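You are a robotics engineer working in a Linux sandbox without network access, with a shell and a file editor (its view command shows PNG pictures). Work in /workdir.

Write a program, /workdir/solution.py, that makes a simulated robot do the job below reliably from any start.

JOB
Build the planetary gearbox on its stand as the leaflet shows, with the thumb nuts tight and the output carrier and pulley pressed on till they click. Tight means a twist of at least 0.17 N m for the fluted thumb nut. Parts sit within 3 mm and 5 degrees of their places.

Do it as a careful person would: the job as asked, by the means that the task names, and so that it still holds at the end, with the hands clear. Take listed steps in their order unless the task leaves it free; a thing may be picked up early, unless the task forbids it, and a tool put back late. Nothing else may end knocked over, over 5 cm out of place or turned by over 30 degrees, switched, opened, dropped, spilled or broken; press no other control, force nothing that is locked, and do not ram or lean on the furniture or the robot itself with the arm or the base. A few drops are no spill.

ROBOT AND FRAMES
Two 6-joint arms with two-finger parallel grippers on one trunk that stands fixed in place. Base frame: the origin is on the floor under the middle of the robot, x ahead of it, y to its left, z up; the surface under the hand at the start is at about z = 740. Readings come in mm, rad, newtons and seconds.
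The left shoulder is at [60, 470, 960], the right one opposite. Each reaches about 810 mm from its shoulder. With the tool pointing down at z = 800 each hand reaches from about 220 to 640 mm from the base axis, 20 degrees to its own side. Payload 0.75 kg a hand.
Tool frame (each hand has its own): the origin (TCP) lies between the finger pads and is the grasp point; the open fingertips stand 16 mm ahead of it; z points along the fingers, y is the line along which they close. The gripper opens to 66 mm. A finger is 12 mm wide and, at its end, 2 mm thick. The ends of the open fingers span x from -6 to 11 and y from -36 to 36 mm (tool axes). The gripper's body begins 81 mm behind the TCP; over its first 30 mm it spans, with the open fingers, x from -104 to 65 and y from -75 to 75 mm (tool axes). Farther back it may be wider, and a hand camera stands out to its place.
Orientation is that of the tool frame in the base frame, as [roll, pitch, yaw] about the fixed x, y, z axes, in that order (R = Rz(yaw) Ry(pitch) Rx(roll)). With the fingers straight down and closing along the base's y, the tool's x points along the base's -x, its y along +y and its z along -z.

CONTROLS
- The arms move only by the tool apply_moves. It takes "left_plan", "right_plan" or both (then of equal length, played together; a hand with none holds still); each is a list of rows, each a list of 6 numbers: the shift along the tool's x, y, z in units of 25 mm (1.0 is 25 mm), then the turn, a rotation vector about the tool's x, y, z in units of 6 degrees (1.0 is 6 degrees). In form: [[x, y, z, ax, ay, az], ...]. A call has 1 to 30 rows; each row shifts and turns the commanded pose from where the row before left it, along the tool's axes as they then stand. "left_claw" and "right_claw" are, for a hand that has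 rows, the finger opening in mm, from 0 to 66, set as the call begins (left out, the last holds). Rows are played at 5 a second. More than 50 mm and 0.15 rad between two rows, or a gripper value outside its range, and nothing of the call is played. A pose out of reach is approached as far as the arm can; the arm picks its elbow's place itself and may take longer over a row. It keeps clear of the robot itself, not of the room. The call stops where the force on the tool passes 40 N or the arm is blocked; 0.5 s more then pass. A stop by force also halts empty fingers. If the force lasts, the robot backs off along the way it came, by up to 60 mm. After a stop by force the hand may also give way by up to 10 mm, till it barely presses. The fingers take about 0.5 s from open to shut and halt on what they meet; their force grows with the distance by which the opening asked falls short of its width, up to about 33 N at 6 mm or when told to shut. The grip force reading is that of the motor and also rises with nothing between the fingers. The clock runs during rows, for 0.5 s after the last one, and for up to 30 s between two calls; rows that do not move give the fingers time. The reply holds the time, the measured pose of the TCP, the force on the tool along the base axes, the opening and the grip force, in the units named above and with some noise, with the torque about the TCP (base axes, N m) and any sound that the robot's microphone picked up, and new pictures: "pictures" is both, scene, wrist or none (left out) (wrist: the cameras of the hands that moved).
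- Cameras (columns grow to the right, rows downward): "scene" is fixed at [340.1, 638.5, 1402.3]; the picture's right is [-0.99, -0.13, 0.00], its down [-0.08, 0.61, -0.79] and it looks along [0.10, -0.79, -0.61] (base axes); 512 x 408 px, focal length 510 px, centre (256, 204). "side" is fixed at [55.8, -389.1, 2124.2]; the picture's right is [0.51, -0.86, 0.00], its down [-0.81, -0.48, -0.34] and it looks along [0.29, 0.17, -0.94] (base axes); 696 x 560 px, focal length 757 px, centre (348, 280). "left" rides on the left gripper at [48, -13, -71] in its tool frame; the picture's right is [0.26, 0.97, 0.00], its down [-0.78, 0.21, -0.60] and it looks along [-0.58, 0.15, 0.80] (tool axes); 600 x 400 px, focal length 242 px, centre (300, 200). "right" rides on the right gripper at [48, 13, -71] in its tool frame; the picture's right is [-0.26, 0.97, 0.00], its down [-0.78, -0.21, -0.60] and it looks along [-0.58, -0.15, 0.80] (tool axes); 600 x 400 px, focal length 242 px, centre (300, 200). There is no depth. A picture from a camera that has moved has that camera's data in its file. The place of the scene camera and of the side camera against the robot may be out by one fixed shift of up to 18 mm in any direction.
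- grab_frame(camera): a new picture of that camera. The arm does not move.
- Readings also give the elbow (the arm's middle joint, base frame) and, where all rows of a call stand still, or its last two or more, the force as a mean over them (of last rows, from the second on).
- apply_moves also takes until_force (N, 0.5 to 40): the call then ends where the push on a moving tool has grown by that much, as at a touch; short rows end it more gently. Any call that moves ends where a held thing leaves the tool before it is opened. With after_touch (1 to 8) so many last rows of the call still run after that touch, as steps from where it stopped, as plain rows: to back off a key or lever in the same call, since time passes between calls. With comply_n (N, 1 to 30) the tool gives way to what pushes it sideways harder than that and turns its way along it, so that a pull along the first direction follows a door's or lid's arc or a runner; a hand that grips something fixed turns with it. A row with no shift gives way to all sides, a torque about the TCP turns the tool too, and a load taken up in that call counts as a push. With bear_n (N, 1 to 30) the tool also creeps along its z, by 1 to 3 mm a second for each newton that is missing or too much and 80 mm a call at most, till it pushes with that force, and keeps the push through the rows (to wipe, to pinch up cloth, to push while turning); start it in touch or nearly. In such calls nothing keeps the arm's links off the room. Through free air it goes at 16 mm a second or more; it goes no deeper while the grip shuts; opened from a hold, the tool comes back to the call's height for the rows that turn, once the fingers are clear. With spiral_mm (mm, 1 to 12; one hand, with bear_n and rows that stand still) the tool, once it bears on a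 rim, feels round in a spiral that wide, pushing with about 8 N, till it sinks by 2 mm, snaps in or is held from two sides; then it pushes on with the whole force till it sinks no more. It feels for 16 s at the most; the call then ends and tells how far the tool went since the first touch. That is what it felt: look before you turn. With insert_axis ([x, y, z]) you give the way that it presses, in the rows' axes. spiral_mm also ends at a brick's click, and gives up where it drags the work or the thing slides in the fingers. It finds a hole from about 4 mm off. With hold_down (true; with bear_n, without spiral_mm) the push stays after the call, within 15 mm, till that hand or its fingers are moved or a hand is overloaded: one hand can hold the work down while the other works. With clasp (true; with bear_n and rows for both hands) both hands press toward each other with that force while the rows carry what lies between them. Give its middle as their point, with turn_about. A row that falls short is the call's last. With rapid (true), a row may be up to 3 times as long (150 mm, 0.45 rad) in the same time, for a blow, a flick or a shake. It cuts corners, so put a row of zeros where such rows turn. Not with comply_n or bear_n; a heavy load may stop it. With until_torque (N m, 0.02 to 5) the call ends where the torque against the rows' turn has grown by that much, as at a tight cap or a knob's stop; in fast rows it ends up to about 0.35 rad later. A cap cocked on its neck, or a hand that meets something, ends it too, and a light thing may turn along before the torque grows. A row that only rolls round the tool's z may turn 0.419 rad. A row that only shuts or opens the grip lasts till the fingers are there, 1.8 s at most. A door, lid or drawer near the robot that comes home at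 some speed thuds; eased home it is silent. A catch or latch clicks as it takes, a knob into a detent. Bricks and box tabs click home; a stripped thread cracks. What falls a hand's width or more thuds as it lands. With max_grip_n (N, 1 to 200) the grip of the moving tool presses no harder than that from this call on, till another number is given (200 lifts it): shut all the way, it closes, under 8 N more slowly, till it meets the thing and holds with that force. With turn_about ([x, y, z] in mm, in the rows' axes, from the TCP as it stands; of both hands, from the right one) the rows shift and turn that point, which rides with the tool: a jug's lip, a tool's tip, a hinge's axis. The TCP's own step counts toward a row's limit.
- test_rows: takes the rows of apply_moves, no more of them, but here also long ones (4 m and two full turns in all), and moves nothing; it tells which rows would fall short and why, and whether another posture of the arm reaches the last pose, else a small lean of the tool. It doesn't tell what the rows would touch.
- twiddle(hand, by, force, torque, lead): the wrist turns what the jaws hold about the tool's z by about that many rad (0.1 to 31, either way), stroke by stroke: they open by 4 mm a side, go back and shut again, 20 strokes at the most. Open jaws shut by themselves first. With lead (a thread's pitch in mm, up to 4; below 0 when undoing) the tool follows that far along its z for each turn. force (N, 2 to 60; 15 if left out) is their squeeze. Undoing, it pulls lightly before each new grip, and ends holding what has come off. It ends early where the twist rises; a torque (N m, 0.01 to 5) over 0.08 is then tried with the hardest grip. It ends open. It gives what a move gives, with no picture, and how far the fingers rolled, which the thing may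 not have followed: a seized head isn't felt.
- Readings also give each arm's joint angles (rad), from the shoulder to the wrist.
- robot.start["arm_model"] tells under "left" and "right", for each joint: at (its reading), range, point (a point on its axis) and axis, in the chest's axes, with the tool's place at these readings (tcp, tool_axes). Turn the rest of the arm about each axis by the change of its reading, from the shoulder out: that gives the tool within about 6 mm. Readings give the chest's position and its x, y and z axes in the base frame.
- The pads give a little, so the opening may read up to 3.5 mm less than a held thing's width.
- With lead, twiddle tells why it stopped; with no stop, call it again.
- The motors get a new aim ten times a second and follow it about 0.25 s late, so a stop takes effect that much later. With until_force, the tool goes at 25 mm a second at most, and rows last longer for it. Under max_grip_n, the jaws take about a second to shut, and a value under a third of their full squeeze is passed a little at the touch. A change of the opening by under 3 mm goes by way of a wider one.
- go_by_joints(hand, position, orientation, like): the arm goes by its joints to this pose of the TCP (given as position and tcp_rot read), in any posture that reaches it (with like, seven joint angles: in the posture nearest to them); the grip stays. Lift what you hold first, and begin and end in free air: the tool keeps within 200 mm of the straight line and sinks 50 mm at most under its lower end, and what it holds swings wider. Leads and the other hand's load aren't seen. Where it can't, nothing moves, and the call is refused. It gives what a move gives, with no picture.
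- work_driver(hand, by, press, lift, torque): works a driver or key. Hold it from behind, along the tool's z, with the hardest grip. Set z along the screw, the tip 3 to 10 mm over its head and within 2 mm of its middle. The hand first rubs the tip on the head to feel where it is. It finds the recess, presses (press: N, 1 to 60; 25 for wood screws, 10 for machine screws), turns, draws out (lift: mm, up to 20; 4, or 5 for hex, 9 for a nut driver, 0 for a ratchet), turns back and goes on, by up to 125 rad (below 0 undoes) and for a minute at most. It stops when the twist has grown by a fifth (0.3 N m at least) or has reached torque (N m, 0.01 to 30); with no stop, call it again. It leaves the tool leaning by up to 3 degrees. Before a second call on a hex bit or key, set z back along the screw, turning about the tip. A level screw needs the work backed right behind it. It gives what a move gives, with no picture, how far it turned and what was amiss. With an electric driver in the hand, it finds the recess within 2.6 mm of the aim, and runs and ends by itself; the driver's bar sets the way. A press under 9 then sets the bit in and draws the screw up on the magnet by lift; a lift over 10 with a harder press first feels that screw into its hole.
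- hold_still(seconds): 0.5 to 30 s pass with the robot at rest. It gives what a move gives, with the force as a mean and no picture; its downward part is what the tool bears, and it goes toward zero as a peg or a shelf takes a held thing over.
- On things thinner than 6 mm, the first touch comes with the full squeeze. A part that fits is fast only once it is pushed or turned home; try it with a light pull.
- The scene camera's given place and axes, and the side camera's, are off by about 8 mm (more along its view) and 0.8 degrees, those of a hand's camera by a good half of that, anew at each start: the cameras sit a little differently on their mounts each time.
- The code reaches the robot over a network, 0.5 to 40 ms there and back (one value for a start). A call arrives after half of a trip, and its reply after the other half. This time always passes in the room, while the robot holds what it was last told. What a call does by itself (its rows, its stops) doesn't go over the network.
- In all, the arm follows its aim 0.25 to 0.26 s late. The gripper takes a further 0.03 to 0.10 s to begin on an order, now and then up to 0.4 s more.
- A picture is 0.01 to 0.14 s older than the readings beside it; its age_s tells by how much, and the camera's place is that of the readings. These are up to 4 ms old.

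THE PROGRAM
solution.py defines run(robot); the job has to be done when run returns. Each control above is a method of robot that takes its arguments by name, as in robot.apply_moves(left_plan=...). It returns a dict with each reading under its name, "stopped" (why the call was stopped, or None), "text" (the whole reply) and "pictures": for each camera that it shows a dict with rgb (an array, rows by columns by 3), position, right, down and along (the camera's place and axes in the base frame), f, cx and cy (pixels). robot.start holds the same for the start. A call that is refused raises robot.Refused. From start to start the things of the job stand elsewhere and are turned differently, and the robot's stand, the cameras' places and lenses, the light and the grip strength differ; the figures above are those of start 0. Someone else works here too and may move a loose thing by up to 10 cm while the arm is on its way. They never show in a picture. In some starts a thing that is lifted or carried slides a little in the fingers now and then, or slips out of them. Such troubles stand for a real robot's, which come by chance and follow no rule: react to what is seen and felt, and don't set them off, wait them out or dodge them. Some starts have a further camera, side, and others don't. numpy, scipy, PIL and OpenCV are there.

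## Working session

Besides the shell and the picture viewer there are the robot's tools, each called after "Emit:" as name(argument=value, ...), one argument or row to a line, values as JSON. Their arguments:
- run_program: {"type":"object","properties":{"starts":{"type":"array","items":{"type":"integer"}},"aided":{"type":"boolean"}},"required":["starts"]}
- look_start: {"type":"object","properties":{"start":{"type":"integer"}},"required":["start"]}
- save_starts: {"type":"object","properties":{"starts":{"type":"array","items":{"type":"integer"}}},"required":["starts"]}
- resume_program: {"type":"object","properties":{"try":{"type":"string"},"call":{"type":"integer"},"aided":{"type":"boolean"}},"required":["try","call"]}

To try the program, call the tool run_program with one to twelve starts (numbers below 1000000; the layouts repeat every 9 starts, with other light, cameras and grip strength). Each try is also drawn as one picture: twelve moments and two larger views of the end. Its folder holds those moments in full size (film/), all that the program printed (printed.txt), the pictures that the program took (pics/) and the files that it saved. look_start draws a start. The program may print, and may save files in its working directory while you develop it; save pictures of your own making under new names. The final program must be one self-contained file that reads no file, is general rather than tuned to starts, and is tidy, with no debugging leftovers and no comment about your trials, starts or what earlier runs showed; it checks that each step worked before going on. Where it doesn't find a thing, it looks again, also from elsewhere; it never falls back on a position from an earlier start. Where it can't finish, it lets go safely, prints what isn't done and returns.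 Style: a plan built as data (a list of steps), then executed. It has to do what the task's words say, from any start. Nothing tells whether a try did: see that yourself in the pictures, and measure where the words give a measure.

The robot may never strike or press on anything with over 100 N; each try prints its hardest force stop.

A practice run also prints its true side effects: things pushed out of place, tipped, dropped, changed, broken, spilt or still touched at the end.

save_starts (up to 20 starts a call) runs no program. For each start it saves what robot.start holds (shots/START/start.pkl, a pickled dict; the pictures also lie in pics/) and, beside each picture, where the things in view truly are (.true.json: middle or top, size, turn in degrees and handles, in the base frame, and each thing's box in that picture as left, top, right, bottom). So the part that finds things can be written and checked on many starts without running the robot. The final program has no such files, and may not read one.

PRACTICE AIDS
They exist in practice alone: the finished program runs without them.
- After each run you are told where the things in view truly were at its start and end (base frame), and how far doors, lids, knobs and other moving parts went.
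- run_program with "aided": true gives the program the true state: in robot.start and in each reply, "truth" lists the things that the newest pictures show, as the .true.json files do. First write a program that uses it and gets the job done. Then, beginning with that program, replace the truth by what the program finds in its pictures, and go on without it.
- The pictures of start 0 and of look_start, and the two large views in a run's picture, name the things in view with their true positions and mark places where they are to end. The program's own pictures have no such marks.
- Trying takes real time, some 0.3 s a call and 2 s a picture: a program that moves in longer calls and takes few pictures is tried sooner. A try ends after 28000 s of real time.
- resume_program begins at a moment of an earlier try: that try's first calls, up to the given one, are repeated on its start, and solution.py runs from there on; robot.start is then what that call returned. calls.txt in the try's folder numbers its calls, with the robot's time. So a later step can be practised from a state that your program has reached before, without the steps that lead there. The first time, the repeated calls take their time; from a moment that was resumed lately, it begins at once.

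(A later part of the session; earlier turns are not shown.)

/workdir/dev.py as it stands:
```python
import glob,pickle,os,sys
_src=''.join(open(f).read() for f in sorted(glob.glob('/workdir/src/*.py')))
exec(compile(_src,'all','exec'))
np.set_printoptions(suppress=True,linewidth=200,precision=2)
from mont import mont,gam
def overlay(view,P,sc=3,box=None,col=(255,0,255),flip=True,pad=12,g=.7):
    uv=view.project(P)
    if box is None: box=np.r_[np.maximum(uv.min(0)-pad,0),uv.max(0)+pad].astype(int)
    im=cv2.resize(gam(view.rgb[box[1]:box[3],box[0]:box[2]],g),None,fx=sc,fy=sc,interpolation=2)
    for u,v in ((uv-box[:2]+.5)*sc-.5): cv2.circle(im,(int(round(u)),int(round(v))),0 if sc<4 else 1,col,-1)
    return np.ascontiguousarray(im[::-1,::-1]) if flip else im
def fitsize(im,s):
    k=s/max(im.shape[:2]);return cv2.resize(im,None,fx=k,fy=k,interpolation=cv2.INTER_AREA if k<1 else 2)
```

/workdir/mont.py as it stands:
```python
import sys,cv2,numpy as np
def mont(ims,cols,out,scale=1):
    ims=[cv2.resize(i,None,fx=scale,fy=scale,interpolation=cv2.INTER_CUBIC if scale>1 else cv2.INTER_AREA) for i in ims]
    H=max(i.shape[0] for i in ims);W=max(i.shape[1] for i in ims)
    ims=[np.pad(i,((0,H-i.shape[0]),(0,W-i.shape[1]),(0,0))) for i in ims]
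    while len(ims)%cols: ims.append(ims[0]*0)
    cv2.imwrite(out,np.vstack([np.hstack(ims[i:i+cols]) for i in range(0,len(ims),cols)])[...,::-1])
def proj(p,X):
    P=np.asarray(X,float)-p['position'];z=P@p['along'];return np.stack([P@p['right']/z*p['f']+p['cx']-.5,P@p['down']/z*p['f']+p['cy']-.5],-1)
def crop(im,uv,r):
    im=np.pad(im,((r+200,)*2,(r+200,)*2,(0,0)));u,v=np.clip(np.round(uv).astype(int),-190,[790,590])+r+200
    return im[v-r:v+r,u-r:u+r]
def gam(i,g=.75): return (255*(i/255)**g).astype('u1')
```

Emit:
run_program(
  starts=[1,2,3,4,5,6,7,8],
  aided=true,
)

```text
start 1: the program ran to its end; ended at 34 s after 24 calls; force stops 0; side effects: none; picture: runs/014_start1/film.png
truly, at the start (base frame, mm): sun gear middle [466.0, -68.0, 749.0], turned -94.0 degrees; bare stepper motor middle [391.0, 6.0, 771.0], turned -89.0 degrees; ring gear housing middle [695.0, 153.0, 751.0], turned -89.0 degrees; pinned planet carrier middle [466.0, 134.0, 755.0], turned -54.0 degrees; bearing bridge middle [657.0, -192.0, 758.0], turned -79.0 degrees; sealed bearing middle [733.0, -299.0, 744.0], turned -114.0 degrees; spacer collar middle [619.0, -384.0, 744.0], turned -124.0 degrees; planet gear middle [470.0, -131.0, 749.0], turned 84.0 degrees; planet gear middle [384.0, -215.0, 749.0], turned 109.0 degrees; planet gear middle [558.0, -133.0, 749.0], turned 38.0 degrees; planet gear middle [527.0, -227.0, 749.0], turned 108.0 degrees; output carrier middle [633.0, -305.0, 765.0], turned -61.0 degrees; belt pulley middle [494.0, -365.0, 748.0], turned -61.0 degrees; fluted thumb nut middle [747.0, -395.0, 748.0], turned -66.0 degrees; fluted thumb nut middle [628.0, -449.0, 748.0], turned -123.0 degrees; fluted thumb nut middle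 [443.0, -391.0, 748.0], turned -114.0 degrees
truly, at the end (base frame, mm): sun gear middle [466.0, -68.0, 749.0], turned -94.0 degrees; bare stepper motor middle [391.0, 6.0, 771.0], turned -89.0 degrees; ring gear housing middle [695.0, 153.0, 751.0], turned -89.0 degrees; pinned planet carrier middle [466.0, 134.0, 755.0], turned -54.0 degrees; bearing bridge middle [657.0, -192.0, 758.0], turned -79.0 degrees; sealed bearing middle [733.0, -299.0, 744.0], turned -114.0 degrees; spacer collar middle [619.0, -384.0, 744.0], turned -124.0 degrees; planet gear middle [470.0, -131.0, 749.0], turned 84.0 degrees; planet gear middle [384.0, -215.0, 749.0], turned 109.0 degrees; planet gear middle [558.0, -133.0, 749.0], turned 38.0 degrees; planet gear middle [527.0, -227.0, 749.0], turned 108.0 degrees; output carrier middle [633.0, -305.0, 765.0], turned -61.0 degrees; belt pulley middle [494.0, -365.0, 748.0], turned -61.0 degrees; fluted thumb nut middle [747.0, -395.0, 748.0], turned -66.0 degrees; fluted thumb nut middle [628.0, -449.0, 748.0], turned -123.0 degrees; fluted thumb nut middle [443.0, -391.0, 748.0], turned -114.0 degrees

start 2: the program ran to its end; ended at 34 s after 24 calls; force stops 0; side effects: none; picture: runs/014_start2/film.png
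truly, at the start (base frame, mm): sun gear middle [438.0, -141.0, 749.0], turned -70.0 degrees; bare stepper motor middle [526.0, 107.0, 771.0], turned -113.0 degrees; ring gear housing middle [655.0, 83.0, 751.0], turned -95.0 degrees; pinned planet carrier middle [429.0, 160.0, 755.0], turned -75.0 degrees; bearing bridge middle [688.0, -173.0, 758.0], turned -95.0 degrees; sealed bearing middle [684.0, -326.0, 744.0], turned -104.0 degrees; spacer collar middle [614.0, -384.0, 744.0], turned -105.0 degrees; planet gear middle [397.0, -201.0, 749.0], turned 76.0 degrees; planet gear middle [502.0, -222.0, 749.0], turned 137.0 degrees; planet gear middle [492.0, -123.0, 749.0], turned 47.0 degrees; planet gear middle [603.0, -184.0, 749.0], turned 72.0 degrees; output carrier middle [595.0, -302.0, 765.0], turned -56.0 degrees; belt pulley middle [430.0, -365.0, 748.0], turned -122.0 degrees; fluted thumb nut middle [718.0, -396.0, 748.0], turned -96.0 degrees; fluted thumb nut middle [616.0, -469.0, 748.0], turned -59.0 degrees; fluted thumb nut middle [565.0, -412.0, 748.0], turned -119.0 degrees
truly, at the end (base frame, mm): sun gear middle [438.0, -141.0, 749.0], turned -70.0 degrees; bare stepper motor middle [526.0, 107.0, 771.0], turned -113.0 degrees; ring gear housing middle [655.0, 83.0, 751.0], turned -95.0 degrees; pinned planet carrier middle [429.0, 160.0, 755.0], turned -75.0 degrees; bearing bridge middle [688.0, -173.0, 758.0], turned -95.0 degrees; sealed bearing middle [684.0, -326.0, 744.0], turned -104.0 degrees; spacer collar middle [614.0, -384.0, 744.0], turned -105.0 degrees; planet gear middle [397.0, -201.0, 749.0], turned 76.0 degrees; planet gear middle [502.0, -222.0, 749.0], turned 137.0 degrees; planet gear middle [492.0, -123.0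, 749.0], turned 47.0 degrees; planet gear middle [603.0, -184.0, 749.0], turned 72.0 degrees; output carrier middle [595.0, -302.0, 765.0], turned -56.0 degrees; belt pulley middle [430.0, -365.0, 748.0], turned -122.0 degrees; fluted thumb nut middle [718.0, -396.0, 748.0], turned -96.0 degrees; fluted thumb nut middle [616.0, -469.0, 748.0], turned -59.0 degrees; fluted thumb nut middle [565.0, -412.0, 748.0], turned -119.0 degrees

start 3: the program ran to its end; ended at 37 s after 26 calls; force stops 0; side effects: none; picture: runs/014_start3/film.png
truly, at the start (base frame, mm): sun gear middle [505.0, -155.0, 749.0], turned -81.0 degrees; bare stepper motor middle [487.0, 75.0, 771.0], turned -92.0 degrees; ring gear housing middle [680.0, 121.0, 751.0], turned -76.0 degrees; pinned planet carrier middle [424.0, 165.0, 755.0], turned -106.0 degrees; bearing bridge middle [684.0, -98.0, 758.0], turned -108.0 degrees; sealed bearing middle [703.0, -248.0, 744.0], turned -57.0 degrees; spacer collar middle [600.0, -416.0, 744.0], turned -52.0 degrees; planet gear middle [383.0, -115.0, 749.0], turned 40.0 degrees; planet gear middle [379.0, -266.0, 749.0], turned 111.0 degrees; planet gear middle [468.0, -73.0, 749.0], turned -7.0 degrees; planet gear middle [473.0, -205.0, 749.0], turned 101.0 degrees; output carrier middle [590.0, -305.0, 765.0], turned -68.0 degrees; belt pulley middle [437.0, -263.0, 748.0], turned -107.0 degrees; fluted thumb nut middle [674.0, -320.0, 748.0], turned -79.0 degrees; fluted thumb nut middle [723.0, -402.0, 748.0], turned -67.0 degrees; fluted thumb nut middle [533.0, -434.0, 748.0], turned -119.0 degrees
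truly, at the end (base frame, mm): sun gear middle [505.0, -155.0, 749.0], turned -81.0 degrees; bare stepper motor middle [487.0, 75.0, 771.0], turned -92.0 degrees; ring gear housing middle [680.0, 121.0, 751.0], turned -76.0 degrees; pinned planet carrier middle [424.0, 165.0, 755.0], turned -106.0 degrees; bearing bridge middle [684.0, -98.0, 758.0], turned -108.0 degrees; sealed bearing middle [703.0, -248.0, 744.0], turned -57.0 degrees; spacer collar middle [600.0, -416.0, 744.0], turned -52.0 degrees; planet gear middle [383.0, -115.0, 749.0], turned 40.0 degrees; planet gear middle [379.0, -266.0, 749.0], turned 111.0 degrees; planet gear middle [468.0, -73.0, 749.0], turned -7.0 degrees; planet gear middle [473.0, -205.0, 749.0], turned 101.0 degrees; output carrier middle [590.0, -305.0, 765.0], turned -68.0 degrees; belt pulley middle [437.0, -263.0, 748.0], turned -107.0 degrees; fluted thumb nut middle [674.0, -320.0, 748.0], turned -79.0 degrees; fluted thumb nut middle [723.0, -402.0, 748.0], turned -67.0 degrees; fluted thumb nut middle [533.0, -434.0, 748.0], turned -119.0 degrees
left 380 230 False [-0.79433752 -0.01021435  2.17821195  0.52158243  0.58955439  2.17311696]
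left 330 330 False [-0.69752595 -0.31219272  2.49367711  0.56371747  0.60711311  2.07510826]

start 4: the program ran to its end; ended at 34 s after 24 calls; force stops 0; side effects: none; picture: runs/014_start4/film.png
truly, at the start (base frame, mm): sun gear middle [505.0, -64.0, 749.0], turned -104.0 degrees; bare stepper motor middle [480.0, 69.0, 771.0], turned -103.0 degrees; ring gear housing middle [659.0, 117.0, 751.0], turned -94.0 degrees; pinned planet carrier middle [430.0, 209.0, 755.0], turned -92.0 degrees; bearing bridge middle [658.0, -197.0, 758.0], turned -96.0 degrees; sealed bearing middle [696.0, -285.0, 744.0], turned -91.0 degrees; spacer collar middle [589.0, -415.0, 744.0], turned -75.0 degrees; planet gear middle [444.0, -208.0, 749.0], turned 103.0 degrees; planet gear middle [483.0, -315.0, 749.0], turned 122.0 degrees; planet gear middle [498.0, -175.0, 749.0], turned 32.0 degrees; planet gear middle [441.0, -128.0, 749.0], turned 100.0 degrees; output carrier middle [585.0, -305.0, 765.0], turned -60.0 degrees; belt pulley middle [418.0, -347.0, 748.0], turned -111.0 degrees; fluted thumb nut middle [715.0, -377.0, 748.0], turned -79.0 degrees; fluted thumb nut middle [598.0, -468.0, 748.0], turned -84.0 degrees; fluted thumb nut middle [467.0, -428.0, 748.0], turned -69.0 degrees
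truly, at the end (base frame, mm): sun gear middle [505.0, -64.0, 749.0], turned -104.0 degrees; bare stepper motor middle [480.0, 69.0, 771.0], turned -103.0 degrees; ring gear housing middle [659.0, 117.0, 751.0], turned -94.0 degrees; pinned planet carrier middle [430.0, 209.0, 755.0], turned -92.0 degrees; bearing bridge middle [658.0, -197.0, 758.0], turned -96.0 degrees; sealed bearing middle [696.0, -285.0, 744.0], turned -91.0 degrees; spacer collar middle [589.0, -415.0, 744.0], turned -75.0 degrees; planet gear middle [444.0, -208.0, 749.0], turned 103.0 degrees; planet gear middle [483.0, -315.0, 749.0], turned 122.0 degrees; planet gear middle [498.0, -175.0, 749.0], turned 32.0 degrees; planet gear middle [441.0, -128.0, 749.0], turned 100.0 degrees; output carrier middle [585.0, -305.0, 765.0], turned -60.0 degrees; belt pulley middle [418.0, -347.0, 748.0], turned -111.0 degrees; fluted thumb nut middle [715.0, -377.0, 748.0], turned -79.0 degrees; fluted thumb nut middle [598.0, -468.0, 748.0], turned -84.0 degrees; fluted thumb nut middle [467.0, -428.0, 748.0], turned -69.0 degrees

start 5: the program ran to its end; ended at 34 s after 24 calls; force stops 0; side effects: none; picture: runs/014_start5/film.png
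truly, at the start (base frame, mm): sun gear middle [501.0, -97.0, 749.0], turned -72.0 degrees; bare stepper motor middle [444.0, 21.0, 771.0], turned -74.0 degrees; ring gear housing middle [654.0, 131.0, 751.0], turned -105.0 degrees; pinned planet carrier middle [519.0, 227.0, 755.0], turned -92.0 degrees; bearing bridge middle [686.0, -221.0, 758.0], turned -100.0 degrees; sealed bearing middle [661.0, -320.0, 744.0], turned -79.0 degrees; spacer collar middle [498.0, -313.0, 744.0], turned -68.0 degrees; planet gear middle [448.0, -152.0, 749.0], turned 94.0 degrees; planet gear middle [504.0, -259.0, 749.0], turned 102.0 degrees; planet gear middle [504.0, -160.0, 749.0], turned 55.0 degrees; planet gear middle [587.0, -192.0, 749.0], turned 42.0 degrees; output carrier middle [585.0, -305.0, 765.0], turned -60.0 degrees; belt pulley middle [446.0, -273.0, 748.0], turned -55.0 degrees; fluted thumb nut middle [699.0, -382.0, 748.0], turned -63.0 degrees; fluted thumb nut middle [510.0, -397.0, 748.0], turned -126.0 degrees; fluted thumb nut middle [455.0, -382.0, 748.0], turned -51.0 degrees
truly, at the end (base frame, mm): sun gear middle [501.0, -97.0, 749.0], turned -72.0 degrees; bare stepper motor middle [444.0, 21.0, 771.0], turned -74.0 degrees; ring gear housing middle [654.0, 131.0, 751.0], turned -105.0 degrees; pinned planet carrier middle [519.0, 227.0, 755.0], turned -92.0 degrees; bearing bridge middle [686.0, -221.0, 758.0], turned -100.0 degrees; sealed bearing middle [661.0, -320.0, 744.0], turned -79.0 degrees; spacer collar middle [498.0, -313.0, 744.0], turned -68.0 degrees; planet gear middle [448.0, -152.0, 749.0], turned 94.0 degrees; planet gear middle [504.0, -259.0, 749.0], turned 102.0 degrees; planet gear middle [504.0, -160.0, 749.0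], turned 55.0 degrees; planet gear middle [587.0, -192.0, 749.0], turned 42.0 degrees; output carrier middle [585.0, -305.0, 765.0], turned -60.0 degrees; belt pulley middle [446.0, -273.0, 748.0], turned -55.0 degrees; fluted thumb nut middle [699.0, -382.0, 748.0], turned -63.0 degrees; fluted thumb nut middle [510.0, -397.0, 748.0], turned -126.0 degrees; fluted thumb nut middle [455.0, -382.0, 748.0], turned -51.0 degrees

start 6: the program ran to its end; ended at 34 s after 24 calls; force stops 0; side effects: none; picture: runs/014_start6/film.png
truly, at the start (base frame, mm): sun gear middle [507.0, -106.0, 749.0], turned -104.0 degrees; bare stepper motor middle [463.0, 24.0, 771.0], turned -116.0 degrees; ring gear housing middle [689.0, 139.0, 751.0], turned -103.0 degrees; pinned planet carrier middle [455.0, 138.0, 755.0], turned -66.0 degrees; bearing bridge middle [675.0, -137.0, 758.0], turned -114.0 degrees; sealed bearing middle [703.0, -294.0, 744.0], turned -60.0 degrees; spacer collar middle [497.0, -250.0, 744.0], turned -55.0 degrees; planet gear middle [435.0, -224.0, 749.0], turned 85.0 degrees; planet gear middle [481.0, -296.0, 749.0], turned 166.0 degrees; planet gear middle [558.0, -169.0, 749.0], turned 29.0 degrees; planet gear middle [452.0, -134.0, 749.0], turned 103.0 degrees; output carrier middle [585.0, -305.0, 765.0], turned -60.0 degrees; belt pulley middle [408.0, -292.0, 748.0], turned -56.0 degrees; fluted thumb nut middle [758.0, -291.0, 748.0], turned -109.0 degrees; fluted thumb nut middle [671.0, -362.0, 748.0], turned -84.0 degrees; fluted thumb nut middle [572.0, -390.0, 748.0], turned -60.0 degrees
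truly, at the end (base frame, mm): sun gear middle [507.0, -106.0, 749.0], turned -104.0 degrees; bare stepper motor middle [463.0, 24.0, 771.0], turned -116.0 degrees; ring gear housing middle [689.0, 139.0, 751.0], turned -103.0 degrees; pinned planet carrier middle [455.0, 138.0, 755.0], turned -66.0 degrees; bearing bridge middle [675.0, -137.0, 758.0], turned -114.0 degrees; sealed bearing middle [703.0, -294.0, 744.0], turned -60.0 degrees; spacer collar middle [497.0, -250.0, 744.0], turned -55.0 degrees; planet gear middle [435.0, -224.0, 749.0], turned 85.0 degrees; planet gear middle [481.0, -296.0, 749.0], turned 166.0 degrees; planet gear middle [558.0, -169.0, 749.0], turned 29.0 degrees; planet gear middle [452.0, -134.0, 749.0], turned 103.0 degrees; output carrier middle [585.0, -305.0, 765.0], turned -60.0 degrees; belt pulley middle [408.0, -292.0, 748.0], turned -56.0 degrees; fluted thumb nut middle [758.0, -291.0, 748.0], turned -109.0 degrees; fluted thumb nut middle [671.0, -362.0, 748.0], turned -84.0 degrees; fluted thumb nut middle [572.0, -390.0, 748.0], turned -60.0 degrees

start 7: the program ran to its end; ended at 34 s after 24 calls; force stops 0; side effects: none; picture: runs/014_start7/film.png
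truly, at the start (base frame, mm): sun gear middle [441.0, -136.0, 749.0], turned -93.0 degrees; bare stepper motor middle [411.0, -2.0, 771.0], turned -62.0 degrees; ring gear housing middle [657.0, 91.0, 751.0], turned -85.0 degrees; pinned planet carrier middle [499.0, 187.0, 755.0], turned -101.0 degrees; bearing bridge middle [679.0, -167.0, 758.0], turned -113.0 degrees; sealed bearing middle [708.0, -278.0, 744.0], turned -63.0 degrees; spacer collar middle [599.0, -412.0, 744.0], turned -96.0 degrees; planet gear middle [471.0, -212.0, 749.0], turned 80.0 degrees; planet gear middle [469.0, -284.0, 749.0], turned 158.0 degrees; planet gear middle [482.0, -64.0, 749.0], turned -15.0 degrees; planet gear middle [586.0, -163.0, 749.0], turned 103.0 degrees; output carrier middle [579.0, -299.0, 765.0], turned -88.0 degrees; belt pulley middle [467.0, -370.0, 748.0], turned -109.0 degrees; fluted thumb nut middle [737.0, -401.0, 748.0], turned -117.0 degrees; fluted thumb nut middle [657.0, -384.0, 748.0], turned -110.0 degrees; fluted thumb nut middle [560.0, -394.0, 748.0], turned -100.0 degrees
truly, at the end (base frame, mm): sun gear middle [441.0, -136.0, 749.0], turned -93.0 degrees; bare stepper motor middle [411.0, -2.0, 771.0], turned -62.0 degrees; ring gear housing middle [657.0, 91.0, 751.0], turned -85.0 degrees; pinned planet carrier middle [499.0, 187.0, 755.0], turned -101.0 degrees; bearing bridge middle [679.0, -167.0, 758.0], turned -113.0 degrees; sealed bearing middle [708.0, -278.0, 744.0], turned -63.0 degrees; spacer collar middle [599.0, -412.0, 744.0], turned -96.0 degrees; planet gear middle [471.0, -212.0, 749.0], turned 80.0 degrees; planet gear middle [469.0, -284.0, 749.0], turned 158.0 degrees; planet gear middle [482.0, -64.0,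 749.0], turned -15.0 degrees; planet gear middle [586.0, -163.0, 749.0], turned 103.0 degrees; output carrier middle [579.0, -299.0, 765.0], turned -88.0 degrees; belt pulley middle [467.0, -370.0, 748.0], turned -109.0 degrees; fluted thumb nut middle [737.0, -401.0, 748.0], turned -117.0 degrees; fluted thumb nut middle [657.0, -384.0, 748.0], turned -110.0 degrees; fluted thumb nut middle [560.0, -394.0, 748.0], turned -100.0 degrees

start 8: the program ran to its end; ended at 34 s after 24 calls; force stops 0; side effects: none; picture: runs/014_start8/film.png
truly, at the start (base frame, mm): sun gear middle [466.0, -81.0, 749.0], turned -116.0 degrees; bare stepper motor middle [436.0, 22.0, 771.0], turned -110.0 degrees; ring gear housing middle [630.0, 79.0, 751.0], turned -88.0 degrees; pinned planet carrier middle [561.0, 208.0, 755.0], turned -43.0 degrees; bearing bridge middle [674.0, -162.0, 758.0], turned -100.0 degrees; sealed bearing middle [686.0, -329.0, 744.0], turned -63.0 degrees; spacer collar middle [514.0, -340.0, 744.0], turned -117.0 degrees; planet gear middle [404.0, -187.0, 749.0], turned 40.0 degrees; planet gear middle [441.0, -251.0, 749.0], turned 113.0 degrees; planet gear middle [544.0, -118.0, 749.0], turned 22.0 degrees; planet gear middle [478.0, -153.0, 749.0], turned 88.0 degrees; output carrier middle [597.0, -301.0, 765.0], turned -53.0 degrees; belt pulley middle [416.0, -310.0, 748.0], turned -114.0 degrees; fluted thumb nut middle [700.0, -259.0, 748.0], turned -64.0 degrees; fluted thumb nut middle [743.0, -353.0, 748.0], turned -86.0 degrees; fluted thumb nut middle [475.0, -411.0, 748.0], turned -106.0 degrees
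truly, at the end (base frame, mm): sun gear middle [466.0, -81.0, 749.0], turned -116.0 degrees; bare stepper motor middle [436.0, 22.0, 771.0], turned -110.0 degrees; ring gear housing middle [630.0, 79.0, 751.0], turned -88.0 degrees; pinned planet carrier middle [561.0, 208.0, 755.0], turned -43.0 degrees; bearing bridge middle [674.0, -162.0, 758.0], turned -100.0 degrees; sealed bearing middle [686.0, -329.0, 744.0], turned -63.0 degrees; spacer collar middle [514.0, -340.0, 744.0], turned -117.0 degrees; planet gear middle [404.0, -187.0, 749.0], turned 40.0 degrees; planet gear middle [441.0, -251.0, 749.0], turned 113.0 degrees; planet gear middle [544.0, -118.0, 749.0], turned 22.0 degrees; planet gear middle [478.0, -153.0, 749.0], turned 88.0 degrees; output carrier middle [597.0, -301.0, 765.0], turned -53.0 degrees; belt pulley middle [416.0, -310.0, 748.0], turned -114.0 degrees; fluted thumb nut middle [700.0, -259.0, 748.0], turned -64.0 degrees; fluted thumb nut middle [743.0, -353.0, 748.0], turned -86.0 degrees; fluted thumb nut middle [475.0, -411.0, 748.0], turned -106.0 degrees
```

```bash
cd /workdir; ls runs; cat > /tmp/a.py <<'E'
from dev import *
st,L=pickle.load(open(glob.glob('runs/*_start2/log.pkl')[-1],'rb'))
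mont([r['pictures'][s]['rgb'] for s,r in L],3,'v/a.png')
E
./py /tmp/a.py
```

```text
002_start1
003_start0
004_start0
005_start0
006_start0
007_start1
008_start1
009_start0
010_start0
011_start0
012_start0
013_start0
014_start1
014_start2
014_start3
014_start4
014_start5
014_start6
014_start7
014_start8
```

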